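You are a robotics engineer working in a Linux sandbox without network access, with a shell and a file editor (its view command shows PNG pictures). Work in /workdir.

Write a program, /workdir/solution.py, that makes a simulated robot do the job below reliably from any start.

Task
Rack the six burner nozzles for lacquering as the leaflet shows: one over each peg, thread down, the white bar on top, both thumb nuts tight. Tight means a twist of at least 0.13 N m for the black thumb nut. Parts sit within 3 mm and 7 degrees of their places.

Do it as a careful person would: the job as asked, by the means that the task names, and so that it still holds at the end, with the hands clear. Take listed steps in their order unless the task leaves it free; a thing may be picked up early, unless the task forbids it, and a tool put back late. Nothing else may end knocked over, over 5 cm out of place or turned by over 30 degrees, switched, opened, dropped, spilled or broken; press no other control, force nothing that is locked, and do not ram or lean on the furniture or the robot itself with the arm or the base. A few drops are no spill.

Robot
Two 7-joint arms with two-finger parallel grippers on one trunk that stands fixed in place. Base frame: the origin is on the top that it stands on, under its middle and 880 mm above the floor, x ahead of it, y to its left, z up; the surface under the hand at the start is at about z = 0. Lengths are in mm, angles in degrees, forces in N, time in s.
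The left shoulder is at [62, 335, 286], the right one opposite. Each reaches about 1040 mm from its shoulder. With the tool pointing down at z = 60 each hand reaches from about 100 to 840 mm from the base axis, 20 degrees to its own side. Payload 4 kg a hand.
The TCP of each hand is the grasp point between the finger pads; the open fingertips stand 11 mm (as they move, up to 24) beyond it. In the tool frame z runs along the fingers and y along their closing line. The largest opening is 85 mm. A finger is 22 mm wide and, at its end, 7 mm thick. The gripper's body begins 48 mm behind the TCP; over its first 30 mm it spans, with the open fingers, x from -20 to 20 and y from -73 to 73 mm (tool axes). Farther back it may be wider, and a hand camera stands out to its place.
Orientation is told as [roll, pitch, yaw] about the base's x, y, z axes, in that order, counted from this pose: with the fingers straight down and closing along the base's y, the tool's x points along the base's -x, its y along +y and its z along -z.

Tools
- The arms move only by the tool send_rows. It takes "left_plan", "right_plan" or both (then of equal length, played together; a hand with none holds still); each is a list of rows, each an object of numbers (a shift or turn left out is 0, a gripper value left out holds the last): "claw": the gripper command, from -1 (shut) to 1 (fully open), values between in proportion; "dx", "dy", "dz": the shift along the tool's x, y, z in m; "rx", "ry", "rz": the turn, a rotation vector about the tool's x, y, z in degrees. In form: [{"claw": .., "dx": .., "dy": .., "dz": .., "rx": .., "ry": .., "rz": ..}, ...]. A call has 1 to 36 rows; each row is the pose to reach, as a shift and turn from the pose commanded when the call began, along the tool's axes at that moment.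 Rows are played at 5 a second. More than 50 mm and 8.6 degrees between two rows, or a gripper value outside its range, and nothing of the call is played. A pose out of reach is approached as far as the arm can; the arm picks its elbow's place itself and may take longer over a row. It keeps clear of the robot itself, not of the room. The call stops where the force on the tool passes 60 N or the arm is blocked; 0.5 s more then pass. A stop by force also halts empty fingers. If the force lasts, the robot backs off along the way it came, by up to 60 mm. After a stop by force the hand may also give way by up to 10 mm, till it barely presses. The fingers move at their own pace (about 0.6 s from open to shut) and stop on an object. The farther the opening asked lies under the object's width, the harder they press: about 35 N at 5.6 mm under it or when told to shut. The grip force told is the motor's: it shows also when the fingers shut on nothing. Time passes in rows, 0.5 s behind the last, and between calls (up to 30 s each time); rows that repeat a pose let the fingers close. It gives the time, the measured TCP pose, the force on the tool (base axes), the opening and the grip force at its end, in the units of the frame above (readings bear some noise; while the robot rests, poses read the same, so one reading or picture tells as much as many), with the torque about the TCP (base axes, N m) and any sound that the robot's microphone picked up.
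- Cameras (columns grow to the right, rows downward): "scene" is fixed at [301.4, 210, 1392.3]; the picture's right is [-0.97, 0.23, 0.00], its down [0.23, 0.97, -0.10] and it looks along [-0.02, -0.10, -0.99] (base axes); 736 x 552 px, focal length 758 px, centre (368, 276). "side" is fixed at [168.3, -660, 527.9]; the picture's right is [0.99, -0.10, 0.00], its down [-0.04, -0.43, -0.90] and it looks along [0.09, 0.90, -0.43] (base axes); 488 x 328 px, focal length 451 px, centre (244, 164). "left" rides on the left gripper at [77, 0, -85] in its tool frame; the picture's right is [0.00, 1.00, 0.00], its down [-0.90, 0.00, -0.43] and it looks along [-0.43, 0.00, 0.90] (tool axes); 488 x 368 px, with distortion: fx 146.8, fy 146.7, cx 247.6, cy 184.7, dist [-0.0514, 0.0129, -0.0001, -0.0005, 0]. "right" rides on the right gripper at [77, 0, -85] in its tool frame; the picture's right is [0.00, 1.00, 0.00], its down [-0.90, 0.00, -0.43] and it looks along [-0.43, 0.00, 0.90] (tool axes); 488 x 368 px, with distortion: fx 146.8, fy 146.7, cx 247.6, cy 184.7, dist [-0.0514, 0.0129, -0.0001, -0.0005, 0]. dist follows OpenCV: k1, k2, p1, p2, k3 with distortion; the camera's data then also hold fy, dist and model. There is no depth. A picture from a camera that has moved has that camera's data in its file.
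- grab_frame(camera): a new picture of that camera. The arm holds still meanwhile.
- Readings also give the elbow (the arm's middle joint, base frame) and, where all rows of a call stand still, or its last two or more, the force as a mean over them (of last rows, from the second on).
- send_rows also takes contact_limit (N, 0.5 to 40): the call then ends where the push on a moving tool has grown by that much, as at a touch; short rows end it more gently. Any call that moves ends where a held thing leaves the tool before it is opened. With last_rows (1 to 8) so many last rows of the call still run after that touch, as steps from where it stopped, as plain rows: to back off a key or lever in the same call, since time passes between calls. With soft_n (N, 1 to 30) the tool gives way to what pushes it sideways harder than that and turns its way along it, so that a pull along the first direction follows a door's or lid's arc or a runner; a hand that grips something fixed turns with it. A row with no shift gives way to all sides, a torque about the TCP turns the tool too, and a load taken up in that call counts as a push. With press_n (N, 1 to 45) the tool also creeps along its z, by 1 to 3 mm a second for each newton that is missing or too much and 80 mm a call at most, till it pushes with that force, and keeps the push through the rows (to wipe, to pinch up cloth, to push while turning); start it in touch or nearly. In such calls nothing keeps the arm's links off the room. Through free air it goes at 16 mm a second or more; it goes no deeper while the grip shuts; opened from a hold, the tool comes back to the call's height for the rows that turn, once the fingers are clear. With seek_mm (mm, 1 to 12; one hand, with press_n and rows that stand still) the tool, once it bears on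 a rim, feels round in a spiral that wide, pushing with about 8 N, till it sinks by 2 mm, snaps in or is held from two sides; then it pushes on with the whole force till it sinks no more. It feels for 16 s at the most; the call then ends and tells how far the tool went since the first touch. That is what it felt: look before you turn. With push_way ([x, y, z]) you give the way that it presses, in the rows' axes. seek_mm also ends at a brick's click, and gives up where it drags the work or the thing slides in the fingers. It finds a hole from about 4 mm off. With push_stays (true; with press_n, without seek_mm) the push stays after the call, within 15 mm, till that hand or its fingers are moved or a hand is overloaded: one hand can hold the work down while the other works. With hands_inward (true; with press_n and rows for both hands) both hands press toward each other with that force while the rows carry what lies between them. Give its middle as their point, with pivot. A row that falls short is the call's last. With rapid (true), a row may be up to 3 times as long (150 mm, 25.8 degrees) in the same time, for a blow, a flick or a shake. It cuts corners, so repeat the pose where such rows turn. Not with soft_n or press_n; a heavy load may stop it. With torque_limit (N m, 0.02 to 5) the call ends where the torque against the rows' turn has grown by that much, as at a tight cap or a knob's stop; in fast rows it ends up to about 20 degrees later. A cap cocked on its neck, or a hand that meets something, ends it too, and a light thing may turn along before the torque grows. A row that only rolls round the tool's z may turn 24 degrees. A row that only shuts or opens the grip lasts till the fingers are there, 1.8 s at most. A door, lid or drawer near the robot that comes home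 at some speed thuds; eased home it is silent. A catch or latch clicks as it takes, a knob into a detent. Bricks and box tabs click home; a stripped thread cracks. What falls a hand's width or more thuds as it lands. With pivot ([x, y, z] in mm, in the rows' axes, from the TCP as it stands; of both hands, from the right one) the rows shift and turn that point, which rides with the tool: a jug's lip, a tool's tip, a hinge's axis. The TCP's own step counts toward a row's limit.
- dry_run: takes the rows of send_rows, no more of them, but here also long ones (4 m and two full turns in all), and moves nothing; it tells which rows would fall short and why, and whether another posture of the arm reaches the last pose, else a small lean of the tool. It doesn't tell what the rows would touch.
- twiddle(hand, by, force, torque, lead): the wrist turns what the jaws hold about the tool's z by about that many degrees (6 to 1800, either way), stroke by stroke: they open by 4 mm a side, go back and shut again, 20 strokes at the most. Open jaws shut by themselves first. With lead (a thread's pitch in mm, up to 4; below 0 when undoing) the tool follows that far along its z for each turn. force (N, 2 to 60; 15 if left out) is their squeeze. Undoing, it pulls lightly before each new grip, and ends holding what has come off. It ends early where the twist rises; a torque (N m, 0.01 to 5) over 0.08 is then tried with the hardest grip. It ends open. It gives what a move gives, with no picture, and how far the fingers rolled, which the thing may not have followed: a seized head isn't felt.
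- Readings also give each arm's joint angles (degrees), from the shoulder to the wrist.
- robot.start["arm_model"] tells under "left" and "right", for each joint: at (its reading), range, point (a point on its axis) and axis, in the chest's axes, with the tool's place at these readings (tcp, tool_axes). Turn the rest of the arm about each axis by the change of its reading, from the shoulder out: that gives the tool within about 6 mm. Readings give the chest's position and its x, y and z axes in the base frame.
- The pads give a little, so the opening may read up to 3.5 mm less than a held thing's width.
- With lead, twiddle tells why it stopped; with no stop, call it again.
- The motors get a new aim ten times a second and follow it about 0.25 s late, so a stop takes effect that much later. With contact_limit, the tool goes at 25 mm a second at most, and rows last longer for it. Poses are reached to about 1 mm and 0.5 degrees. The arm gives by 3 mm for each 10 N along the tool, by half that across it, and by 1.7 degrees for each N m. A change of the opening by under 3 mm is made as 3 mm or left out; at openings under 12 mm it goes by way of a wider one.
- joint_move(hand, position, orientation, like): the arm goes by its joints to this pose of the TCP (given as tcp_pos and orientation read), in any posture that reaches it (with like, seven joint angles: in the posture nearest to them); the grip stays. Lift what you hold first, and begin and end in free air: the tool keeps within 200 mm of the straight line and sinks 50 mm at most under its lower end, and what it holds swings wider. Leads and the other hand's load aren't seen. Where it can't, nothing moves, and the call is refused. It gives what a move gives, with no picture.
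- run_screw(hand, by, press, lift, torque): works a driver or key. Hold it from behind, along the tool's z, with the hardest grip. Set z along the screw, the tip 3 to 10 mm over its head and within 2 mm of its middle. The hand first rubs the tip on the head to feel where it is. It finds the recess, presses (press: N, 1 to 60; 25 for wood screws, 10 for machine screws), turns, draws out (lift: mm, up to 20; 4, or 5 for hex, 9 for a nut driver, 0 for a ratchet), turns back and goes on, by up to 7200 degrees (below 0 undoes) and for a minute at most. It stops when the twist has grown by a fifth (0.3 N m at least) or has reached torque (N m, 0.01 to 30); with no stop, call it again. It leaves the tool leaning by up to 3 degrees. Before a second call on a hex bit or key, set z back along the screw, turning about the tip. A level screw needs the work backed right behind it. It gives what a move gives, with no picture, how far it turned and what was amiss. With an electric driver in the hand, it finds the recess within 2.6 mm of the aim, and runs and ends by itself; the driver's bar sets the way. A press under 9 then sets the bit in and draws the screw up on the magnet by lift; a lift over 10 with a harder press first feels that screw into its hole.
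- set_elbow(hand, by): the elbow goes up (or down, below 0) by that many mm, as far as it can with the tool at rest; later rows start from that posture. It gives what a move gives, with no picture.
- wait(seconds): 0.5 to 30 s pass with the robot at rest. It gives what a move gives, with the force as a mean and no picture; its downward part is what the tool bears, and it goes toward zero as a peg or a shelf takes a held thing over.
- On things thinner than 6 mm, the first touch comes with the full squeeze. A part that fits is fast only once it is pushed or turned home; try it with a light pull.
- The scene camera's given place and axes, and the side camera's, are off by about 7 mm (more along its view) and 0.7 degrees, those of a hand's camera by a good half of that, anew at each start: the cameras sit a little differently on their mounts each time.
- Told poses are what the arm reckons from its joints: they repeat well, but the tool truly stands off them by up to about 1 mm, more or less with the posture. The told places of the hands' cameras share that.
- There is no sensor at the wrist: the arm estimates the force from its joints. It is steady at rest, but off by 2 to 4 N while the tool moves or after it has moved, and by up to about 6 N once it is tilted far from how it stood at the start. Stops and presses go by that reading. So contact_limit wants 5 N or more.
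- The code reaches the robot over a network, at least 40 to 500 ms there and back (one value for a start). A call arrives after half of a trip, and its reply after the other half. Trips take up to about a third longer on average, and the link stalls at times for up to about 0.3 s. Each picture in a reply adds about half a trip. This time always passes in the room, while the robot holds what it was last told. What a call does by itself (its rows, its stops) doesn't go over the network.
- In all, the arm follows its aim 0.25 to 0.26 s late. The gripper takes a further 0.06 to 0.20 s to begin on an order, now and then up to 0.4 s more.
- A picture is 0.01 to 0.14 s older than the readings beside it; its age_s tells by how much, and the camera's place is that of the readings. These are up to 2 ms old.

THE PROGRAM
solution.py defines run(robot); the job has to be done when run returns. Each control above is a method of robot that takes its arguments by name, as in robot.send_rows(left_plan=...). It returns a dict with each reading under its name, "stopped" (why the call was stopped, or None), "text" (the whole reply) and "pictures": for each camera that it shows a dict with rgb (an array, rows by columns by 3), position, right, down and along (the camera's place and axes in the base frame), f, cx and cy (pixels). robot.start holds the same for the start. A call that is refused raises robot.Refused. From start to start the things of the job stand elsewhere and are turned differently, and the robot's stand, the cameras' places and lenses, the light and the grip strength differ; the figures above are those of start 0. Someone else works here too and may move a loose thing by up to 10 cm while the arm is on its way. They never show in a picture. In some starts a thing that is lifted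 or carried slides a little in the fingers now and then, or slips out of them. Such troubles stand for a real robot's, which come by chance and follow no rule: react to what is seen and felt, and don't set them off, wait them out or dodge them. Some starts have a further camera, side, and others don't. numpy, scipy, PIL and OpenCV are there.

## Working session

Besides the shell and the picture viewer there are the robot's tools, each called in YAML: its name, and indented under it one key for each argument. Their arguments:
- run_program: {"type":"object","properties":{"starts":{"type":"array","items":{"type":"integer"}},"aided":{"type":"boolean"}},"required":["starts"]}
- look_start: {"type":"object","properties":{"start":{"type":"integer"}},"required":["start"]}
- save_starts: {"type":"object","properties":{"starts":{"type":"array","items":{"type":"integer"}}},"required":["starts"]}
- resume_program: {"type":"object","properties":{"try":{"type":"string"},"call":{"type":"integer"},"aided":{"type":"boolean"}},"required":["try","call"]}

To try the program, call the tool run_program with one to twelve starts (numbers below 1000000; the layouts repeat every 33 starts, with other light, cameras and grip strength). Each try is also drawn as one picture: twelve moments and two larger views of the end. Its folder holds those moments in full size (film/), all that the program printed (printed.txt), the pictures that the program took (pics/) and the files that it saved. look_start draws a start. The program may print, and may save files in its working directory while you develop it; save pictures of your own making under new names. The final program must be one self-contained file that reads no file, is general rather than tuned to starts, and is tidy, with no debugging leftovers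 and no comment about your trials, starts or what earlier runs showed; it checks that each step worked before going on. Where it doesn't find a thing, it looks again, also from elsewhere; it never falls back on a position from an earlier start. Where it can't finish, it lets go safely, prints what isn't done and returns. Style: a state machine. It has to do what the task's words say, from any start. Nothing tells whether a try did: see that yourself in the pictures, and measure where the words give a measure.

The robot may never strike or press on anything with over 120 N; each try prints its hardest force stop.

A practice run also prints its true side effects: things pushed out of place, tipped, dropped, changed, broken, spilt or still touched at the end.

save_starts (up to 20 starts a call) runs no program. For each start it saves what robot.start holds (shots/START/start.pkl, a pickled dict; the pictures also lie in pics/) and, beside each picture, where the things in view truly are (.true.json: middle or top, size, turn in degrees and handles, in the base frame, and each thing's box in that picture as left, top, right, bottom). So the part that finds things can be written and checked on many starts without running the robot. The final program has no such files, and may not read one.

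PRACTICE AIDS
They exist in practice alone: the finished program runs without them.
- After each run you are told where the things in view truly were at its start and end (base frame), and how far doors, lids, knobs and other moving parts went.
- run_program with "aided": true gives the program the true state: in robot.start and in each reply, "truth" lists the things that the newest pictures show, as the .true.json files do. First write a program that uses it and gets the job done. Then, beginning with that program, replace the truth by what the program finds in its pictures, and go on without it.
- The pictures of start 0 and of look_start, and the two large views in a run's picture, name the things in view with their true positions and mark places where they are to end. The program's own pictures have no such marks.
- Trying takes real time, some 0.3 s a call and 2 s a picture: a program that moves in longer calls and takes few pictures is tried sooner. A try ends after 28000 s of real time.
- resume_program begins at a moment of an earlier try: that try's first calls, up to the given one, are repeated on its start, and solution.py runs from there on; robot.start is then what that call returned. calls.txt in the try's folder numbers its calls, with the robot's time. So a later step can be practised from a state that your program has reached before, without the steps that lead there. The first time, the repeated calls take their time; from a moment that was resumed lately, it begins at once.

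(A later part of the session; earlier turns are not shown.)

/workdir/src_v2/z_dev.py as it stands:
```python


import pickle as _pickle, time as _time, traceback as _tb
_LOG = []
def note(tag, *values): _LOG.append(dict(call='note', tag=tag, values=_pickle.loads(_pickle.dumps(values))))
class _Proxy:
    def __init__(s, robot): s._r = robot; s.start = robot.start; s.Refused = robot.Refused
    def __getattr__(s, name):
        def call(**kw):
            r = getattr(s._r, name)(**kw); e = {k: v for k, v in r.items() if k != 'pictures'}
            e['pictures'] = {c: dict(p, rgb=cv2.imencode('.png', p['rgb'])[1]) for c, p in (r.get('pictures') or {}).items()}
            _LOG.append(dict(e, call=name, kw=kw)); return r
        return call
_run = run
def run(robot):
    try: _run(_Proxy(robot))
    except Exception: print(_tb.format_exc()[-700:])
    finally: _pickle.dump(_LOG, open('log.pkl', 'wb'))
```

run_program:
  starts: [20,23,25,27,30]
  aided: true

```text
start 20: the program ran to its end; ended at 446 s after 524 calls; force stops 0; side effects: none; picture: runs/026_start20/film.png
truly, at the start (base frame, mm): steel lacquering rack middle [248.0, 123.0, 33.0], turned -92.0 degrees; burner nozzle middle [295.0, 4.0, 17.0], turned 90.0 degrees; burner nozzle middle [321.0, -33.0, 17.0], turned 143.0 degrees; burner nozzle middle [466.0, -107.0, 17.0], turned 37.0 degrees; burner nozzle middle [339.0, 55.0, 17.0], turned 128.0 degrees; burner nozzle middle [195.0, -18.0, 17.0], turned 16.0 degrees; burner nozzle middle [455.0, 55.0, 17.0], turned 107.0 degrees; white keeper bar middle [396.0, 121.0, 23.0], turned 0.0 degrees; black thumb nut middle [351.0, 174.0, 17.0], turned 90.0 degrees; black thumb nut middle [441.0, 175.0, 17.0], turned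 90.0 degrees; cleaner lid middle [429.0, 362.0, 223.0], turned -91.0 degrees; ultrasonic cleaner plug middle [728.0, 395.0, 170.0], turned -91.0 degrees; ultrasonic cleaner middle [429.0, 362.0, 105.0], turned -91.0 degrees; air chamber middle [412.0, -71.0, 21.0], turned 1.0 degrees; air chamber middle [414.0, -108.0, 21.0], turned -36.0 degrees; lid middle [413.0, 567.0, 164.0], turned -91.0 degrees
truly, at the end (base frame, mm): 
truly, parts that move: cleaner timer turns from 0 (shut) to 270 (open) degrees: 0 at the start, 0 to 0 on the way, 0 at the end
pick_nut: the held thing left the tool (injected)
pick_nut: the held thing left the tool (injected)
place_nut: the nut left the fingers
inspect_stray: a fallen nut couldn't be stood up
pick_nut: a nut is no longer where it was seen
pick_nut: a nut is no longer where it was seen
pick_nut: a nut is no longer where it was seen
Not done: 2 nut(s) not on, 2 nut(s) not tight

start 23: the program ran to its end; ended at 163 s after 181 calls; force stops 0; side effects: none; picture: runs/026_start23/film.png
truly, at the start (base frame, mm): steel lacquering rack middle [231.0, 116.0, 33.0], turned -84.0 degrees; burner nozzle middle [382.0, 98.0, 17.0], turned -130.0 degrees; burner nozzle middle [433.0, 91.0, 17.0], turned 36.0 degrees; burner nozzle middle [302.0, 90.0, 17.0], turned -129.0 degrees; burner nozzle middle [476.0, 55.0, 17.0], turned -57.0 degrees; burner nozzle middle [315.0, 37.0, 17.0], turned -74.0 degrees; burner nozzle middle [177.0, 137.0, 17.0], turned -168.0 degrees; white keeper bar middle [380.0, 161.0, 23.0], turned 6.0 degrees; black thumb nut middle [330.0, 209.0, 17.0], turned 96.0 degrees; black thumb nut middle [420.0, 218.0, 17.0], turned 96.0 degrees; cleaner lid middle [380.0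, 397.0, 223.0], turned -84.0 degrees; ultrasonic cleaner middle [380.0, 397.0, 105.0], turned -84.0 degrees; ultrasonic cleaner plug middle [673.0, 465.0, 170.0], turned -84.0 degrees; ultrasonic cleaner cord middle [587.0, 460.0, 30.0]; air chamber middle [406.0, 6.0, 21.0], turned -156.0 degrees; air chamber middle [415.0, -35.0, 21.0], turned 8.0 degrees
truly, at the end (base frame, mm): steel lacquering rack middle [231.0, 116.0, 33.0], turned -84.0 degrees; burner nozzle middle [382.0, 98.0, 17.0], turned -130.0 degrees; burner nozzle middle [433.0, 91.0, 17.0], turned 36.0 degrees; burner nozzle middle [313.0, 69.0, 8.0], turned 178.0 degrees; burner nozzle middle [476.0, 55.0, 17.0], turned -57.0 degrees; burner nozzle middle [315.0, 37.0, 17.0], turned -74.0 degrees; burner nozzle middle [177.0, 137.0, 17.0], turned -168.0 degrees; white keeper bar middle [231.0, 117.0, 48.0], turned -84.0 degrees; black thumb nut middle [249.0, 127.0, 19.0], turned 97.0 degrees; black thumb nut middle [307.0, 113.0, 10.0], turned 102.0 degrees; nozzle rack parts board middle [378.0, 186.0, 10.0], turned 6.0 degrees; domed cap middle [370.0, 20.0, 15.0], turned -165.0 degrees; air chamber middle [402.0, 44.0, 21.0], turned -76.0 degrees; air chamber middle [406.0, 6.0, 21.0], turned -156.0 degrees; air chamber middle [380.0, -19.0, 15.0], turned -165.0 degrees; threaded pipe nipple middle [259.0, -22.0, 6.0], turned -67.0 degrees
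truly, parts that move: cleaner timer turns from 0 (shut) to 270 (open) degrees: 0 at the start, 0 to 0 on the way, 0 at the end
place_nut: the held thing left the tool (injected)
place_nut: the held thing left the tool (injected)
place_nut: the held thing left the tool (injected)
pick_nut: a nut is no longer where it was seen
pick_nut: a nut is no longer where it was seen
pick_nut: a nut is no longer where it was seen
pick_nut: a nut is no longer where it was seen
Not done: 2 nut(s) not on, 2 nut(s) not tight

start 25: the program ran to its end; ended at 143 s after 164 calls; force stops 0; side effects: none; picture: runs/026_start25/film.png
truly, at the start (base frame, mm): steel lacquering rack middle [259.0, 66.0, 33.0], turned -97.0 degrees; burner nozzle middle [407.0, 9.0, 17.0], turned -76.0 degrees; burner nozzle middle [202.0, 58.0, 17.0], turned -57.0 degrees; burner nozzle middle [492.0, -3.0, 17.0], turned 107.0 degrees; burner nozzle middle [480.0, -165.0, 17.0], turned -120.0 degrees; burner nozzle middle [466.0, -106.0, 17.0], turned -103.0 degrees; burner nozzle middle [311.0, -17.0, 17.0], turned 145.0 degrees; white keeper bar middle [413.0, 78.0, 23.0], turned -7.0 degrees; black thumb nut middle [375.0, 136.0, 17.0], turned 83.0 degrees; black thumb nut middle [464.0, 125.0, 17.0], turned 83.0 degrees; cleaner lid middle [464.0, 308.0, 223.0], turned -97.0 degrees; ultrasonic cleaner middle [464.0, 308.0, 105.0], turned -97.0 degrees; air chamber middle [404.0, -157.0, 21.0], turned -42.0 degrees; air chamber middle [406.0, -121.0, 21.0], turned -5.0 degrees; air chamber middle [397.0, -200.0, 21.0], turned -130.0 degrees; air chamber middle [406.0, -79.0, 21.0], turned -169.0 degrees
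truly, at the end (base frame, mm): steel lacquering rack middle [259.0, 66.0, 33.0], turned -97.0 degrees; burner nozzle middle [407.0, 9.0, 17.0], turned -76.0 degrees; burner nozzle middle [202.0, 58.0, 17.0], turned -57.0 degrees; burner nozzle middle [492.0, -3.0, 17.0], turned 107.0 degrees; burner nozzle middle [480.0, -165.0, 17.0], turned -120.0 degrees; burner nozzle middle [466.0, -106.0, 17.0], turned -103.0 degrees; burner nozzle middle [311.0, -17.0, 17.0], turned 145.0 degrees; white keeper bar middle [258.0, 66.0, 48.0], turned -97.0 degrees; black thumb nut middle [276.0, 38.0, 19.0], turned 81.0 degrees; black thumb nut middle [306.0, 88.0, 11.0], turned -45.0 degrees; nozzle rack parts board middle [416.0, 102.0, 10.0], turned -7.0 degrees; domed cap middle [373.0, -57.0, 15.0], turned -178.0 degrees; air chamber middle [409.0, -41.0, 21.0], turned -89.0 degrees; cleaner timer middle [359.0, 248.0, 61.0], turned to 0.0 degrees (shut 0.0, open 270.0); threaded pipe nipple middle [256.0, -75.0, 6.0], turned -79.0 degrees; air chamber middle [406.0, -79.0, 21.0], turned -169.0 degrees
truly, parts that move: cleaner timer turns from 0 (shut) to 270 (open) degrees: 0 at the start, 0 to 0 on the way, 0 at the end
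place_nut: the held thing left the tool (injected)
pick_nut: a nut is no longer where it was seen
place_nut: the held thing left the tool (injected)
pick_nut: a nut is no longer where it was seen
pick_nut: a nut is no longer where it was seen
pick_nut: a nut is no longer where it was seen
pick_nut: a nut is no longer where it was seen
Not done: 2 nut(s) not on, 2 nut(s) not tight

start 27: the program ran to its end; ended at 219 s after 178 calls; force stops 0; side effects: none; picture: runs/026_start27/film.png
truly, at the start (base frame, mm): steel lacquering rack middle [228.0, 157.0, 33.0], turned -88.0 degrees; burner nozzle middle [310.0, 57.0, 17.0], turned -15.0 degrees; burner nozzle middle [450.0, 88.0, 17.0], turned 64.0 degrees; burner nozzle middle [167.0, 132.0, 17.0], turned -79.0 degrees; burner nozzle middle [304.0, 127.0, 17.0], turned -157.0 degrees; burner nozzle middle [343.0, 102.0, 17.0], turned -119.0 degrees; burner nozzle middle [390.0, 123.0, 17.0], turned -157.0 degrees; white keeper bar middle [379.0, 185.0, 23.0], turned 0.0 degrees; black thumb nut middle [334.0, 238.0, 17.0], turned 90.0 degrees; black thumb nut middle [424.0, 239.0, 17.0], turned 90.0 degrees; cleaner lid middle [401.0, 420.0, 223.0], turned -90.0 degrees; ultrasonic cleaner middle [401.0, 420.0, 105.0], turned -90.0 degrees; cleaner timer middle [304.0, 348.0, 61.0], turned to 0.0 degrees (shut 0.0, open 270.0); air chamber middle [396.0, -13.0, 21.0], turned 2.0 degrees; air chamber middle [399.0, -49.0, 21.0], turned -35.0 degrees; air chamber middle [391.0, 29.0, 21.0], turned -162.0 degrees
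truly, at the end (base frame, mm): steel lacquering rack middle [228.0, 157.0, 33.0], turned -88.0 degrees; burner nozzle middle [310.0, 57.0, 17.0], turned -15.0 degrees; burner nozzle middle [450.0, 88.0, 17.0], turned 64.0 degrees; burner nozzle middle [167.0, 132.0, 17.0], turned -79.0 degrees; burner nozzle middle [303.0, 127.0, 17.0], turned -157.0 degrees; burner nozzle middle [343.0, 102.0, 17.0], turned -119.0 degrees; burner nozzle middle [390.0, 123.0, 17.0], turned -157.0 degrees; white keeper bar middle [228.0, 158.0, 48.0], turned -88.0 degrees; black thumb nut middle [280.0, 146.0, 11.0], turned 49.0 degrees; black thumb nut middle [317.0, 140.0, 11.0], turned -12.0 degrees; nozzle rack parts board middle [379.0, 210.0, 10.0], turned 0.0 degrees; air chamber middle [390.0, 67.0, 21.0], turned -82.0 degrees; domed cap middle [356.0, 47.0, 15.0], turned -171.0 degrees; cleaner timer middle [304.0, 348.0, 61.0], turned to 0.0 degrees (shut 0.0, open 270.0); air chamber middle [391.0, 29.0, 21.0], turned -162.0 degrees; air chamber middle [363.0, 6.0, 15.0], turned -171.0 degrees
truly, parts that move: cleaner timer turns from 0 (shut) to 270 (open) degrees: 0 at the start, 0 to 0 on the way, 0 at the end
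place_nut: the held thing left the tool (injected)
place_nut: the held thing left the tool (injected)
pick_nut: a nut is no longer where it was seen
pick_nut: a nut is no longer where it was seen
pick_nut: a nut is no longer where it was seen
pick_nut: a nut is no longer where it was seen
pick_nut: a nut is no longer where it was seen
Not done: 2 nut(s) not on, 2 nut(s) not tight

start 30: the program ran to its end; ended at 176 s after 173 calls; force stops 0; side effects: none; picture: runs/026_start30/film.png
truly, at the start (base frame, mm): steel lacquering rack middle [226.0, 144.0, 33.0], turned -88.0 degrees; burner nozzle middle [343.0, 111.0, 17.0], turned -73.0 degrees; burner nozzle middle [459.0, 50.0, 17.0], turned -99.0 degrees; burner nozzle middle [397.0, 130.0, 17.0], turned -144.0 degrees; burner nozzle middle [315.0, 20.0, 17.0], turned 58.0 degrees; burner nozzle middle [453.0, 9.0, 17.0], turned -142.0 degrees; burner nozzle middle [302.0, 54.0, 17.0], turned -84.0 degrees; white keeper bar middle [379.0, 190.0, 23.0], turned 4.0 degrees; black thumb nut middle [330.0, 239.0, 17.0], turned 94.0 degrees; black thumb nut middle [420.0, 246.0, 17.0], turned 94.0 degrees; cleaner lid middle [386.0, 426.0, 223.0], turned -86.0 degrees; ultrasonic cleaner plug middle [680.0, 486.0, 170.0], turned -86.0 degrees; ultrasonic cleaner middle [386.0, 426.0, 105.0], turned -86.0 degrees; air chamber middle [408.0, -7.0, 21.0], turned 6.0 degrees; air chamber middle [401.0, 35.0, 21.0], turned -158.0 degrees; air chamber middle [413.0, -43.0, 21.0], turned -31.0 degrees
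truly, at the end (base frame, mm): steel lacquering rack middle [226.0, 144.0, 33.0], turned -88.0 degrees; burner nozzle middle [343.0, 111.0, 17.0], turned -73.0 degrees; burner nozzle middle [459.0, 50.0, 17.0], turned -99.0 degrees; burner nozzle middle [397.0, 130.0, 17.0], turned -144.0 degrees; burner nozzle middle [315.0, 20.0, 17.0], turned 58.0 degrees; burner nozzle middle [453.0, 9.0, 17.0], turned -142.0 degrees; burner nozzle middle [302.0, 54.0, 17.0], turned -84.0 degrees; white keeper bar middle [225.0, 144.0, 48.0], turned -88.0 degrees; black thumb nut middle [312.0, 129.0, 8.0], turned 67.0 degrees; black thumb nut middle [243.0, 77.0, 19.0], turned -179.0 degrees; nozzle rack parts board middle [377.0, 215.0, 10.0], turned 4.0 degrees; air chamber middle [397.0, 73.0, 21.0], turned -78.0 degrees; domed cap middle [364.0, 50.0, 15.0], turned -167.0 degrees; cleaner timer middle [293.0, 347.0, 61.0], turned to 0.0 degrees (shut 0.0, open 270.0); air chamber middle [401.0, 35.0, 21.0], turned -158.0 degrees; air chamber middle [374.0, 10.0, 15.0], turned -167.0 degrees
truly, parts that move: cleaner timer turns from 0 (shut) to 270 (open) degrees: 0 at the start, 0 to 0 on the way, 0 at the end
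place_nut: the held thing left the tool (injected)
place_nut: the held thing left the tool (injected)
pick_nut: a nut is no longer where it was seen
pick_nut: a nut is no longer where it was seen
pick_nut: a nut is no longer where it was seen
pick_nut: a nut is no longer where it was seen
pick_nut: a nut is no longer where it was seen
Not done: 2 nut(s) not on, 2 nut(s) not tight
```

```bash
cd /workdir && ls && wc -l src/*.py && cat build.sh && cat src/a_geometry.py src/b_vision.py
```

```text
base.py
build.sh
cam.py
e1.py
e2.py
e3.py
e4.py
ed.py
ex1.py
ex2.py
ex3.py
ex4.py
ex5.py
ex6.py
ex7.py
ex8.py
lf.py
lg.py
m1.py
m2.py
m3.py
m4.py
m5.py
m6.py
mkexp.py
p1.py
p2.py
p3.py
p4.py
p5.py
pics
r1.py
r2.py
r3.py
r4.py
r5.py
r6.py
r7.py
r8.py
runs
seg.py
shots
sm.py
solution.py
src
src_v1
src_v2
src_v3
start0
t1.py
tab.py
tab2.py
tc.py
v
vw.py
  128 src/a_geometry.py
  364 src/b_vision.py
  138 src/c_hand.py
  691 src/d_job.py
   36 src/z_dev.py
 1357 total
#!/bin/sh
# ./build.sh ["python config lines"]  e.g. "_DROPS={'grip':[1,0,1]}; _STOP='bar'"
cd /workdir; python - "$1" <<'P'
import sys,glob
s=''.join(open(f).read() for f in sorted(glob.glob('src/[a-z]_*.py')))
open('solution.py','w').write(s.replace('#CONFIG',sys.argv[1]))
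P
python -c "import solution"
"""Rack six burner nozzles, lay the keeper bar on them and tighten both thumb nuts.

Lengths are in mm and angles in degrees, in the base frame. A tool pose is
[x, y, z, yaw, lean about x, lean about y]; a frame on the bench is [x, y, yaw].
"""
import collections
import functools
import itertools

import cv2
import numpy as np
from scipy import ndimage, optimize
from scipy.spatial.transform import Rotation

# The parts.
PLATE_SIZE, PLATE_TOP = (178.0, 60.0), 10.0
PEGS, PEG_TOP = (55.0, 33.0, 11.0, -11.0, -33.0, -55.0), 28.0
STUDS, STUD_TOP = (78.0, -78.0), 66.0
NOZZLE_WIDTH, NOZZLE_HEIGHT, NOZZLE_BORE = 16.0, 34.0, 5.3
BAR_SIZE, BAR_THICKNESS, BAR_HOLE = (176.0, 20.0), 8.0, 3.5
BAR_TOP_ON_BOARD, BAR_TOP_ON_RACK = 27.0, 52.5
BOARD_SIZE, BOARD_TOP = (180.0, 100.0), 9.0
NUT_WIDTH, NUT_HEIGHT, NUT_BORE, NUT_PITCH = 22.0, 16.0, 2.7, 1.0
NOZZLE_TOP_ON_RACK, NUT_TOP_AT_FIRST = 44.5, 74.5
BAR_RESTS = ((-55.0, -25.0), (55.0, -25.0))
# A fallen part is turned over by its tumble angle. A nut that leans on its hub or lies on its side settles upright from it.
Part = collections.namedtuple("Part", "name length width tumble")
NOZZLE = Part("nozzle", NOZZLE_HEIGHT, NOZZLE_WIDTH, 90.0)
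NUT = Part("nut", NUT_HEIGHT, NUT_WIDTH, 72.0)
BAR = Part("bar", *BAR_SIZE, None)

# The hand.
CAMERA = (77.0, 0.0, -85.0)
LAST_FREE_ROW = 196
TRAVEL_HEIGHT = 125.0
FINGER_TIP, FINGER_CORNER = (0.0, 0.0, 24.0), (-11.0, 0.0, 24.0)
# Corners of the hand in its tool frame: camera, knuckles, the box opposite the camera and the wrist.
HAND_OUTLINE = np.array([(x, side * y, z) for side in (-1, 1) for x, y, z in (
    (97, 0, -80), (97, 22, -80), (97, 22, -125), (60, 42, -80), (20, 64, -48), (-20, 64, -48), (-40, 35, -85),
    (-53, 20, -85), (-53, 0, -85), (-53, 20, -125), (-35, 35, -180), (-35, 35, -240), (-35, 35, -300))], float)
# Where the top of each part lies in the tool frame while it is held, and where along the rack its plate is taken.
NOZZLE_GRIP, BAR_GRIP, NUT_GRIP, NUT_TURNING_GRIP = (0, 0, 10.0), (0, 0, 15.0), (0, 0, 15.0), (0, 0, 14.0)
PLATE_GRIP = 45.0
NUT_TILT = 36.0

# The arms.
RIGHT_SHOULDER, LEFT_SHOULDER = (60.0, -330.0), (60.0, 330.0)
UPRIGHT_REACH, SHOULDER_GAP = 716.0, 124.0

# The work.
SURVEY_STATIONS = ((50, -85), (50, -190), (50, -295), (-70, -295), (-70, -190), (-70, -85), (-190, -85), (-190, -190),
                   (-190, -295))
FREE_TURN = 2100.0
SEATING_TWIST, FINAL_TWIST = 0.2, 0.27
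MOST_SETBACKS = 12


# ---------------------------------------------------------------- geometry

def heading(yaw):
    return np.array([np.cos(np.radians(yaw)), np.sin(np.radians(yaw))])


def wrap(angle, period=360.0):
    return (angle + period / 2) % period - period / 2


def from_frame(frame, points):
    """Points (2-D or 3-D) given in a frame on the bench, in the base frame."""
    out = np.array(points, float)
    out[..., :2] = out[..., :2] @ np.array([heading(frame[2]), heading(frame[2] + 90)]) + frame[:2]
    return out


def to_frame(frame, points):
    out = np.array(points, float)
    out[..., :2] = (out[..., :2] - frame[:2]) @ np.array([heading(frame[2]), heading(frame[2] + 90)]).T
    return out


def pose(xy, z, yaw, lean=(0.0, 0.0)):
    return np.array([xy[0], xy[1], z, yaw, lean[0], lean[1]], float)


def at_height(tool, z):
    return pose(tool, z, tool[3], tool[4:])


def lean_toward(direction, angle):
    """The lean that takes the wrist toward this compass direction."""
    return angle * heading(direction + 90)


def tool_axes(tool):
    turn = Rotation.from_rotvec([tool[4], tool[5], 0], degrees=True) * Rotation.from_euler("z", tool[3], degrees=True)
    return turn.as_matrix() @ np.diag([-1.0, 1.0, -1.0])


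def from_tool(tool, points):
    return np.asarray(points, float) @ tool_axes(tool).T + tool[:3]


def to_tool(tool, points):
    return (np.asarray(points, float) - tool[:3]) @ tool_axes(tool)


def tool_for(place, yaw, tilt, held=(0.0, 0.0, 0.0)):
    """The pose that brings a point of the tool frame to a place. The tilt leans the wrist away from the camera."""
    tool = pose(place, place[2], yaw, lean_toward(yaw, tilt))
    tool[:3] = from_tool(tool, -np.asarray(held))
    return tool


def camera_over(xy, z, yaw, tilt=0.0):
    """The pose with the TCP at height z and the hand camera right above xy."""
    return at_height(tool_for([xy[0], xy[1], 0], yaw, tilt, CAMERA), z)


def box_distance(points, centre, half_size):
    """How far 2-D points lie outside a box; below 0 inside it."""
    outside = np.abs(points - centre) - half_size
    return np.linalg.norm(np.maximum(outside, 0), axis=-1) + np.minimum(outside.max(axis=-1), 0)


def grid(frame, half_size, step, z):
    """Points of a level grid round a frame: columns run along its x, rows along its y."""
    x, y = (step * np.arange(-round(half / step), round(half / step) + 1) for half in half_size)
    return from_frame(frame, np.dstack([*np.meshgrid(x, y), np.full((len(y), len(x)), z)]))


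# ------------------------------------------------------------------ vision

class View:
    """A picture of a hand camera. The mount is that camera's shift and turn off its told place."""

    def __init__(self, picture, tool, mount):
        self.tool = tool
        colour = picture["rgb"].astype(np.float32)
        self.grey = colour.mean(axis=2)
        self.log = np.log(colour + 15)
        self.told_position = np.array(picture["position"], float)
        left, _, right = np.linalg.svd(np.column_stack([picture["right"], picture["down"], picture["along"]]))
        self.told_axes = left @ right
        self.focal = np.array([picture["f"], picture.get("fy", picture["f"])], float)
        self.centre = np.array([picture["cx"], picture["cy"]]) - 0.5
        self.distortion = np.array(picture.get("dist", np.zeros(5)), float)
        self.remount(mount)

    def remount(self, mount):
        self.position = self.told_position + self.told_axes @ mount[:3]
        self.axes = self.told_axes @ Rotation.from_rotvec(mount[3:], degrees=True).as_matrix()

    @property
    def lightness(self):
        return self.log.mean(axis=2)

    @property
    def blueness(self):
        return self.log[..., 2] - self.log[..., 0]

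    def slope(self):
        return np.hypot(*np.gradient(cv2.GaussianBlur(self.lightness, (0, 0), 1.3)))

    def tone(self):
        """The log colour over that of the mat, which is the smoothest thing in the picture."""
        log = cv2.GaussianBlur(self.log, (0, 0), 0.8)
        rough = cv2.dilate(self.slope, np.ones((9, 9)))[:LAST_FREE_ROW]
        return log - np.median(log[np.nonzero(rough <= np.percentile(rough, 25))], axis=0)

    def not_mat(self):
        mask = np.max([ramp(self.tone[..., 0] - self.tone[..., 1], 0.04, 0.12), ramp(self.tone.mean(axis=2), 0.3, 0.55),
                       ramp(self.slope, 0.05, 0.13)], axis=0)
        return cv2.morphologyEx(mask, cv2.MORPH_CLOSE, cv2.getStructuringElement(cv2.MORPH_ELLIPSE, (7, 7)))

    def likeness(self, part):
        """How well each pixel fits the part's colour: the bar is white, a nut black and a nozzle anything but white."""
        light, warm = self.tone.mean(axis=2), self.tone[..., 0] - self.tone[..., 2]
        if part is BAR:
            return ramp(light, 0.35, 0.6)
        if part is NUT:
            return self.not_mat * ramp(light, 0.3, 0.05) * ramp(warm, 0.15, 0.03)
        return self.not_mat * (1 - ramp(light, 0.35, 0.6) * ramp(warm, 0.2, 0.05))

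    def project(self, points):
        local = (np.asarray(points, float) - self.position) @ self.axes
        x, y = (np.clip(local[..., i] / np.maximum(local[..., 2], 1e-3), -4, 4) for i in (0, 1))
        k1, k2, p1, p2, k3 = self.distortion
        r = x * x + y * y
        gain = 1 + r * (k1 + r * (k2 + r * k3))
        bent = [x * gain + 2 * p1 * x * y + p2 * (r + 2 * x * x), y * gain + p1 * (r + 2 * y * y) + 2 * p2 * x * y]
        return np.stack(bent, axis=-1) * self.focal + self.centre

    def slant(self, points):
        """Tangent of the angle off the vertical under which the points are seen."""
        offset = np.asarray(points) - self.position
        return np.hypot(offset[..., 0], offset[..., 1]) / np.maximum(-offset[..., 2], 1)

    def slide(self, point, z):
        """Where the line of sight through a point is at height z."""
        return self.position + (point - self.position) * (z - self.position[2]) / (point[2] - self.position[2])

    def sample(self, points, image, between_fingers=False):
        """The image at a 2-D array of points, and which of them are in sight."""
        u, v = np.moveaxis(self.project(points).astype(np.float32), -1, 0)
        last_row = image.shape[0] - 2 if between_fingers else LAST_FREE_ROW
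        seen = (u > 1) & (u < image.shape[1] - 2) & (v > 1) & (v < last_row)
        return cv2.remap(image, u, v, cv2.INTER_LINEAR, borderMode=cv2.BORDER_REPLICATE), seen


def ramp(values, zero, one):
    return np.clip((values - zero) / (one - zero), 0, 1)


def peaks(score, least, spacing):
    """Indices of the local maxima of a map, best first."""
    found = np.argwhere((score > least) & (score == ndimage.maximum_filter(score, spacing)))
    return sorted(map(tuple, found), key=lambda index: -score[index])


def search_rectangle(view, image, size, z):
    """The level rectangle of this size that stands out best from its surroundings: (score, frame)."""
    step, best = 2.0, (-1.0, None)
    radius = 1.3 * (view.position[2] - z)
    plan, seen = view.sample(grid([*view.position[:2], 0], (radius, radius), step, z), image)
    seen = ndimage.minimum_filter(seen, 5).astype(np.float32)
    middle = len(plan) // 2
    half = [round(side / step / 2) for side in size]
    for yaw in np.arange(-90.0, 90.0, 2.5):
        turn = cv2.getRotationMatrix2D((middle, middle), yaw, 1)
        turned, valid = (cv2.warpAffine(layer, turn, plan.shape) for layer in (plan, seen))
        sides = []
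        for axis, reach, window in ((0, half[1], (2 * half[0] - 3, 1)), (1, half[0], (1, 2 * half[1] - 3))):
            rise = np.clip((np.roll(turned, -2, axis) - np.roll(turned, 2, axis)) / 0.4, -1, 1) * valid
            rise = cv2.blur(rise, window)
            sides += [np.roll(rise, reach, axis), -np.roll(rise, -reach, axis)]
        score = (np.min(sides, axis=0) + np.mean(sides, axis=0)) / 2
        if score.max() > best[0]:
            row, column = np.unravel_index(cv2.blur(score, (3, 3)).argmax(), score.shape)
            centre = from_frame([*view.position[:2], yaw], step * np.array([column - middle, row - middle]))
            best = (float(score.max()), np.array([*centre, yaw]))
    return best


def strongest_rise(profiles, offsets, smoothing):
    """For each row of samples, the offset at which it rises most steeply and that slope."""
    slope = ndimage.gaussian_filter1d(profiles, smoothing, axis=1, order=1, mode="nearest") / (offsets[1] - offsets[0])
    top, height = slope.argmax(axis=1), slope.max(axis=1)
    weight = np.maximum(slope - 0.5 * height[:, None], 0)
    run = np.cumsum(weight == 0, axis=1)
    weight = weight * (run == run[np.arange(len(run)), top][:, None]) + 1e-9
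    return weight @ offsets / weight.sum(axis=1), height


def robust_solve(matrix, values, scale, damping):
    """Damped least squares that discounts outliers: (solution, residuals)."""
    weight = np.ones(len(values))
    for _ in range(8):
        weighted = matrix * weight[:, None]
        solution = np.linalg.solve(weighted.T @ matrix + np.diag(damping), weighted.T @ values)
        residuals = values - matrix @ solution
        weight = 1 / (1 + (residuals / scale) ** 2)
    return solution, residuals


def fit_rectangle(view, frame, size, z, reaches=(6, 3, 2.5), ridge=0.0):
    """Fit the outline of a light rectangle: (frame, share of it that was found, its excess in size).

    The middle of both short sides is left out over a half width of ridge.
    """
    along = np.linspace(4 - size[0] / 2, size[0] / 2 - 4, 30)
    across = np.linspace(ridge + 1, size[1] / 2 - 4, 5)
    rim = [(x, s * size[1] / 2, z, 0, s, 0) for s in (-1, 1) for x in along]
    rim += [(s * size[0] / 2, t * y, z, s, 0, 0) for s in (-1, 1) for t in (-1, 1) for y in across]
    points, normals = np.hsplit(np.array(rim), 2)
    lever = np.radians(points[:, 0] * normals[:, 1] - points[:, 1] * normals[:, 0])
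    matrix = np.column_stack([normals[:, :2], lever, np.ones(len(points))])
    frame = np.array(frame, float)
    for reach in reaches:
        offsets = np.arange(-reach - 1, reach + 1.01, 0.2)
        profiles, seen = view.sample(from_frame(frame, points[:, None] + offsets[:, None] * normals[:, None]), view.grey)
        shift, slope = strongest_rise(-profiles, offsets, 3)
        seen = seen.all(axis=1)
        use = seen & (slope > 5)
        if use.sum() < 20:
            return frame, 0.0, 0.0
        change, residuals = robust_solve(matrix[use], shift[use], reach / 10, [0.01] * 4)
        frame = np.array([*from_frame(frame, change[:2]), frame[2] + change[2]])
    return frame, np.sum(np.abs(residuals) < 0.6) / seen.sum(), change[3]


def fit_circle(view, centre, radius, reach=2.5, image=None):
    """Fit a level circle that is darker inside than outside: (centre, radius, scatter)."""
    centre = np.array(centre, float)
    spokes = np.column_stack([heading(np.arange(0, 360, 15)).T, np.zeros(24)])
    radii = np.arange(max(radius - reach - 1, 0), radius + reach, 0.1)
    matrix = np.column_stack([spokes[:, :2], np.ones(24)])
    for _ in range(4):
        profiles, _ = view.sample(centre + radii[:, None] * spokes[:, None], view.grey if image is None else image, True)
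        found, _ = strongest_rise(profiles, radii, 5)
        change, residuals = robust_solve(matrix, found, 0.3, [1e-6] * 3)
        centre[:2] += change[:2]
    return centre, change[2], np.median(np.abs(residuals))


def band_mean(plan, step, inner, outer):
    """The mean of a plan between two radii round each of its points."""
    span = round(outer / step) + 1
    radius = np.hypot(*np.mgrid[-span:span + 1, -span:span + 1]) * step
    kernel = 1.0 * ((radius >= inner) & (radius <= outer))
    return cv2.filter2D(plan, -1, kernel / kernel.sum())


def ring_contrast(plan, step, inner, outer):
    """By how much a ring of radius outer is lighter, on its darker half, than the band inner within it."""
    span = round((outer + 2) / step)
    y, x = np.mgrid[-span:span + 1, -span:span + 1] * step
    radius, angle = np.hypot(x, y), np.arctan2(y, x)
    kernels = [np.exp(4 * np.cos(angle - k * np.pi / 4) - (radius - outer) ** 2) for k in range(8)]
    sectors = [cv2.filter2D(plan, -1, kernel / kernel.sum()) for kernel in kernels]
    return np.log((np.sort(sectors, axis=0)[:4].mean(axis=0) + 10) / (band_mean(plan, step, *inner) + 10))


def bore_score(view, points, step, between_fingers=False):
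    """How much each point of a grid looks like a nozzle's dark bore in its thin, bright rim, and where it is in sight."""
    plan, seen = view.sample(points, view.grey, between_fingers)
    seen = ndimage.minimum_filter(seen, round(15 / step))
    score = ring_contrast(plan, step, (0, 3.7), 6.6)
    if not between_fingers:
        thin = np.log((band_mean(plan, step, 6.0, 7.6) + 10) / (band_mean(plan, step, 8.4, 10.0) + 10))
        score *= np.clip(1 + 4 * thin, 0, 1)
    return score * seen, seen


def locate_bore(view, near, radius):
    """The nozzle bore that shows best within a radius of a point, at the point's height: (centre, score)."""
    points = grid([near[0], near[1], 0], (radius + 10, radius + 10), 0.5, near[2])
    score, _ = bore_score(view, points, 0.5, True)
    score[np.linalg.norm(points - near, axis=2) > radius] = -1
    best = np.unravel_index(score.argmax(), score.shape)
    centre, _, scatter = fit_circle(view, points[best], NOZZLE_BORE)
    sharp = scatter < 0.4 and np.linalg.norm(centre - points[best]) < 2
    return centre if sharp else points[best], float(score[best])


def calibrate(views):
    """The camera mount under which the bores seen from different places and yaws coincide, or None."""
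    owners, rays = [], []
    for index, view in enumerate(views):
        points = grid([*view.position[:2], 0], (200, 200), 1.0, NOZZLE_HEIGHT)
        score = bore_score(view, points, 1.0)[0] * (view.slant(points) < 1.1)
        for peak in peaks(score, 0.6, 13)[:8]:
            centre, radius, scatter = fit_circle(view, points[peak], NOZZLE_BORE)
            if scatter < 0.3 and abs(radius - NOZZLE_BORE) < 1.2:
                owners.append(index)
                rays.append((centre - view.position) @ view.axes)
    if len(rays) < 10:
        return None
    owners, rays = np.array(owners), np.array(rays)
    axes = np.array([views[index].told_axes for index in owners])
    positions = np.array([views[index].told_position for index in owners])
    first, second = np.nonzero(owners[:, None] < owners)

    def gaps(trial):
        origin = positions + axes @ trial[:3]
        way = np.einsum("nij,nj->ni", axes, Rotation.from_rotvec(trial[3:], degrees=True).apply(rays))
        spots = origin[:, :2] + way[:, :2] * (NOZZLE_HEIGHT - origin[:, 2:]) / way[:, 2:]
        return spots[first] - spots[second]

    def refined(trial):
        for gate in (6.0, 3.0, 1.5):
            same = np.linalg.norm(gaps(trial), axis=1) < gate
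            trial = optimize.least_squares(lambda x: np.r_[gaps(x)[same].ravel(), x[:3] / 20, x[3:] / 2], trial,
                                           loss="cauchy", f_scale=gate / 5).x
        return trial

    def agreement(trial, scale):
        return np.exp(-np.sum(gaps(trial) ** 2, axis=1) / scale ** 2).sum()

    trials = [np.r_[shift, 0, 0, 0] for shift in itertools.product(np.arange(-18.0, 19, 3), repeat=3)]
    trials = sorted(trials, key=lambda trial: -agreement(trial, 4.0))[:6]
    mount = max(map(refined, trials), key=lambda trial: agreement(trial, 1.0))
    note("agreement", len(rays), agreement(mount, 1.0), agreement(mount, 8.0))
    return mount if agreement(mount, 1.0) > max(12, 0.5 * agreement(mount, 8.0)) else None


def find_bores(views, frame, half_size):
    """Places where the views agree on a bore at a standing nozzle's height, best first: [(xy, score)]."""
    points = grid(frame, half_size, 1.0, NOZZLE_HEIGHT)
    total, weights = 0.0, 0.4
    for view in views:
        score, seen = bore_score(view, points, 1.0)
        weight = seen * np.exp(-(view.slant(points) / 0.8) ** 2)
        total, weights = total + weight * score, weights + weight
    score = total / weights
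    return [(points[peak][:2], float(score[peak])) for peak in peaks(score, 0.45, 15)]


class Clutter:
    """What stands high enough on the mat to be in the fingers' way, carved out of several views."""

    def __init__(self, views):
        self.views = views

    def obstacles(self, xy, radius=60, heights=(15, 21), step=1.5):
        """Points round xy that no view shows to be free at these heights."""
        solid = True
        for z in heights:
            points, belief = grid([xy[0], xy[1], 0], (radius, radius), step, z), 1.0
            for view in self.views:
                taken, seen = view.sample(points, view.not_mat)
                belief = belief * np.where(seen & (view.slant(points) < 1.1), 0.25 + 0.75 * taken, 1)
            solid = solid & (belief > 0.3)
        return points[solid][:, :2]


def newness(pairs, points, part, vacated=0.0):
    """How much each point of a grid shows the part's colour where the first view of each pair shows something else.

    Where vacated is 1 the colour alone counts.
    """
    total, weights = 0.0, 0.05
    for old, new in pairs:
        (was, seen), (now, still_seen) = old.sample(points, old.tone), new.sample(points, new.tone)
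        seen &= still_seen
        if seen.any():
            now = now - np.median((now - was)[seen], axis=0)
            change = np.maximum(now - cv2.dilate(was, None), cv2.erode(was, None) - now).max(axis=2)
            found = new.sample(points, new.likeness(part))[0] * np.maximum(ramp(change, 0.04, 0.2), vacated)
            weight = seen * np.exp(-(new.slant(points) / 0.8) ** 2)
            total, weights = total + weight * found, weights + weight
    return total / weights


def find_patch(plan, step, part, allowed):
    """Where the outline of a lying part best covers a patch of a plan: (score, index of its middle, turn from the plan's x)."""
    size = (part.length, part.width)
    offsets, best = grid([0, 0, 0], [max(size) / 2 + 12] * 2, step, 0)[..., :2], (-1.0, (0, 0), 0)
    for yaw in range(0, 180, 4):
        gap = box_distance(to_frame([0, 0, yaw], offsets), 0, np.divide(size, 2))
        inside, border = ramp(gap, 2, -2), ramp(gap, 0, 3) * ramp(gap, 8, 5)
        score = cv2.filter2D(plan, -1, inside / inside.sum() - 0.7 * border / border.sum()) * allowed
        best = max(best, (float(score.max()), np.unravel_index(score.argmax(), score.shape), yaw))
    return best


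def locate_lying(view, near, part):
    """A part that lies alone on the mat near a point: (score, frame with its x toward the part's top)."""
    points = grid([*near[:2], 0], (65, 65), 1.0, part.width / 2)
    plan, seen = view.sample(points, view.not_mat)
    plan = cv2.morphologyEx(plan * seen, cv2.MORPH_CLOSE, cv2.getStructuringElement(cv2.MORPH_ELLIPSE, (15, 15)))
    score, index, yaw = find_patch(plan, 1.0, part, np.linalg.norm(points[..., :2] - near[:2], axis=2) < 45)
    frame = np.r_[points[index][:2], yaw]
    plan = view.sample(grid(frame, (16, 5), 1.0, 12), view.lightness)[0]
    note("ends", plan[:, -3:].mean() - plan[:, :3].mean())
    return score, frame if plan[:, -3:].mean() > plan[:, :3].mean() else frame + [0, 0, 180]


def nut_score(view, points, step, between_fingers=False):
    """How much each point of a grid looks like the black bore in a nut's even, dark top, and where it is in sight."""
    plan, seen = view.sample(points, view.grey, between_fingers)
    seen = ndimage.minimum_filter(seen, round(15 / step))
    return np.minimum(ring_contrast(plan, step, (0, 1.8), 5.0), ring_contrast(plan, step, (0, 1.8), 8.0)) * seen, seen


def locate_nut(view, near, radius):
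    """The nut's bore that shows best within a radius of a point, at the point's height: (centre, score)."""
    points = grid([near[0], near[1], 0], (radius + 12, radius + 12), 0.5, near[2])
    score, _ = nut_score(view, points, 0.5, True)
    score[np.linalg.norm(points - near, axis=2) > radius] = -1
    best = np.unravel_index(score.argmax(), score.shape)
    centre, _, scatter = fit_circle(view, points[best], NUT_BORE)
    sharp = scatter < 0.5 and np.linalg.norm(centre - points[best]) < 1.5
    return centre if sharp else points[best], float(score[best])


def find_nuts(view, points, step):
    """The tops of the nuts that lie flat at the height of a grid of points, best first."""
    score, _ = nut_score(view, points, step)
    note("nuts", [np.r_[points[peak][:2], score[peak]] for peak in peaks(score, 0.6, round(40 / step))])
    return [points[peak] for peak in peaks(score, 0.9, round(40 / step))]


def shows_nozzle(view, rack, x):
    """Whether the flanks of a nozzle show, dark against the plate, beside the peg at x."""
    flanks = [(x + along, across, 38) for along in (-3, 0, 3) for across in (-6.2, -5.4, 5.4, 6.2)]
    plate = [(along, across, PLATE_TOP) for along in range(-60, 61, 10) for across in (-22, 22)]
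    shades = [np.median(view.sample(from_frame(rack, [points]), view.lightness)[0]) for points in (plate, flanks)]
    note("shade", shades[0] - shades[1])
    return shades[0] - shades[1] > 0.33
```

```bash
cd /workdir && cat src/c_hand.py src/z_dev.py
```

```text
# ------------------------------------------------------------------ motion

class Setback(Exception):
    """A step didn't work, and the job has to take stock."""


class Hand:
    """One arm. Rows count from the pose last commanded, so that pose is kept as aim."""

    def __init__(self, robot, side):
        self.robot, self.side = robot, side
        self.reply = robot.wait(seconds=0.5)
        self.mount = np.zeros(6)
        self.aim = np.zeros(6)
        self.trust_reading()

    def reading(self, name):
        return np.array(self.reply[f"{self.side}_{name}"], float)

    @property
    def width(self):
        return float(self.reading("gripper_width"))

    @property
    def measured(self):
        turn = Rotation.from_euler("xyz", self.reading("orientation"), degrees=True)
        up = turn.apply([0, 0, 1])
        lean = lean_toward(np.degrees(np.arctan2(up[1], up[0])), np.degrees(np.arctan2(np.hypot(*up[:2]), up[2])))
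        yaw = (Rotation.from_rotvec([*lean, 0], degrees=True).inv() * turn).as_rotvec(degrees=True)[2]
        return np.array([*self.reading("tcp_pos"), self.aim[3] + wrap(yaw - self.aim[3]), *lean])

    def trust_reading(self):
        self.aim, self.variance, self.turns = self.measured, 0.3, 1

    def correct_aim(self, origin):
        """Average the scatter of single landings out of the aim."""
        error, moved = self.measured - self.aim, self.aim - origin
        if np.linalg.norm(moved[:3]) > 1.5:
            self.variance += (0.0015 * np.linalg.norm(moved[:3])) ** 2
            gain = self.variance / (self.variance + 0.14)
            self.aim[:3] += gain * error[:3]
            self.variance *= 1 - gain
        if np.linalg.norm(moved[3:]) > 1:
            self.turns = min(self.turns + 1, 8)
            self.aim[3:] += error[3:] / self.turns

    def spread(self, path, step, turn):
        """Poses from the aim along a path, at most a step and a turn apart."""
        poses, last = [], self.aim
        for goal in path:
            change = goal - last
            count = int(np.ceil(max(np.linalg.norm(change[:3]) / step, np.linalg.norm(change[3:]) / turn, 1)))
            poses += [last + change * (i + 1) / count for i in range(count)]
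            last = goal
        return poses

    def rows(self, poses, width=None):
        axes, rows = tool_axes(self.aim), []
        for tool in poses:
            turn = Rotation.from_matrix(axes.T @ tool_axes(tool)).as_rotvec(degrees=True)
            values = [*to_tool(self.aim, tool[:3]) / 1000, *turn] + ([] if width is None else [width / 42.5 - 1])
            rows.append(dict(zip(("dx", "dy", "dz", "rx", "ry", "rz", "claw"), map(float, values))))
        return {f"{self.side}_plan": rows}

    def reaches(self, *path):
        try:
            return "every row is in reach" in self.robot.dry_run(**self.rows(self.spread(path, 100, 30)))["text"]
        except self.robot.Refused:
            return False

    def move(self, *path, width=None, step=40.0, turn=8.0, touching=False, **options):
        """Go along a path; returns why the robot stopped short, or None."""
        poses = self.spread(path, step, turn)
        for first in range(0, len(poses), 36):
            origin, part = self.aim, poses[first:first + 36]
            self.reply = self.robot.send_rows(**self.rows(part, width), **options)
            self.aim = part[-1].copy()
            if self.reply["stopped"]:
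                self.aim = origin
                fine = np.array([origin] + self.spread(part, 0.1, 0.2))
                gaps = fine - self.measured
                gaps[:, 3] = wrap(gaps[:, 3])
                self.aim = fine[np.linalg.norm(gaps, axis=1).argmin()]
            astray = "out of reach" in self.reply["text"] or np.linalg.norm(self.measured - self.aim) > 5
            if astray or "press_n" in options:
                self.trust_reading()
            elif not (touching or self.reply["stopped"]):
                self.correct_aim(origin)
            if self.reply["stopped"] or (astray and "press_n" not in options):
                return self.reply["stopped"] or "a pose was out of reach"
        return None

    def go(self, *path, **options):
        """Move through free air."""
        stop = self.move(*path, **options)
        if stop:
            raise Setback(stop)

    def grip(self, width):
        self.move(self.aim, width=width)
        return self.width

    def lower(self, z, step=4.0, limit=8.0):
        """Go down gently, to this height or to the first touch; returns why it stopped short, or None."""
        return self.move(at_height(self.aim, z), step=step, touching=True, contact_limit=limit)

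    @property
    def laden(self):
        return self.reading("grasp_force") > 5 and self.width > 5

    def touch_down(self, z):
        """Go down until the fingers, or what they hold, touch what is expected at about this height."""
        self.go(at_height(self.aim, min(self.aim[2], z + 60)))
        if not self.lower(z + 12, 5):
            self.lower(z - 5, 1.5, 6)

    def feel_in(self, radius):
        """Press straight down and feel round for the fit."""
        self.move(self.aim, self.aim, self.aim, press_n=8, seek_mm=radius, push_way=(-tool_axes(self.aim)[2]).tolist())

    def rise(self, z=TRAVEL_HEIGHT, step=25.0):
        if self.aim[2] < z - 1:
            self.go(at_height(self.aim, z), step=step)

    def screw(self, angle, twist):
        """One stroke on a nut: (how far it went, whether it reached the twist)."""
        self.reply = self.robot.twiddle(hand=self.side, by=float(angle), force=15, torque=twist, lead=NUT_PITCH)
        self.aim[3] -= self.reply["fingers rolled"]
        self.trust_reading()
        stop = self.reply["stopped"]
        if stop and "twist" not in stop:
            raise Setback(stop)
        return self.reply["fingers rolled"], bool(stop)

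    def look(self):
        return View(self.robot.grab_frame(camera=self.side)["pictures"][self.side], self.measured, self.mount)


import pickle as _pickle, time as _time, traceback as _tb, random as _random
_LOG = []
_DROPS = {}
_STOP = None
_FUSE = [None]
#CONFIG
def note(tag, *values):
    _LOG.append(dict(call='note', tag=tag, values=_pickle.loads(_pickle.dumps(values))))
    if _DROPS.get(tag) and _DROPS[tag].pop(0): _FUSE[0] = _random.randint(1, 14)
    if tag == _STOP: raise SystemExit
class _Proxy:
    def __init__(s, robot): s._r = robot; s.start = robot.start; s.Refused = robot.Refused
    def __getattr__(s, name):
        def raw(**kw):
            r = getattr(s._r, name)(**kw); e = {k: v for k, v in r.items() if k != 'pictures'}
            e['pictures'] = {c: dict(p, rgb=cv2.imencode('.png', p['rgb'])[1]) for c, p in (r.get('pictures') or {}).items()}
            _LOG.append(dict(e, call=name, kw=kw)); return r
        def call(**kw):
            if name == 'send_rows' and _FUSE[0] is not None and 'right_plan' in kw:
                plan = kw['right_plan']
                if _FUSE[0] < len(plan):
                    k, _FUSE[0] = _FUSE[0], None
                    raw(right_plan=plan[:k] + [dict(r, claw=-0.2) for r in (plan[k:] + plan[-1:] * 2)[:3]])
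                    note('DROP')
                    return dict(raw(right_plan=[dict(claw=-1.0)]), stopped='the held thing left the tool (injected)')
                _FUSE[0] -= len(plan)
            return raw(**kw)
        return call
_run = run
def run(robot):
    try: _run(_Proxy(robot))
    except SystemExit: pass
    except Exception: print(_tb.format_exc()[-700:])
    finally: _pickle.dump(_LOG, open('log.pkl', 'wb'))
```

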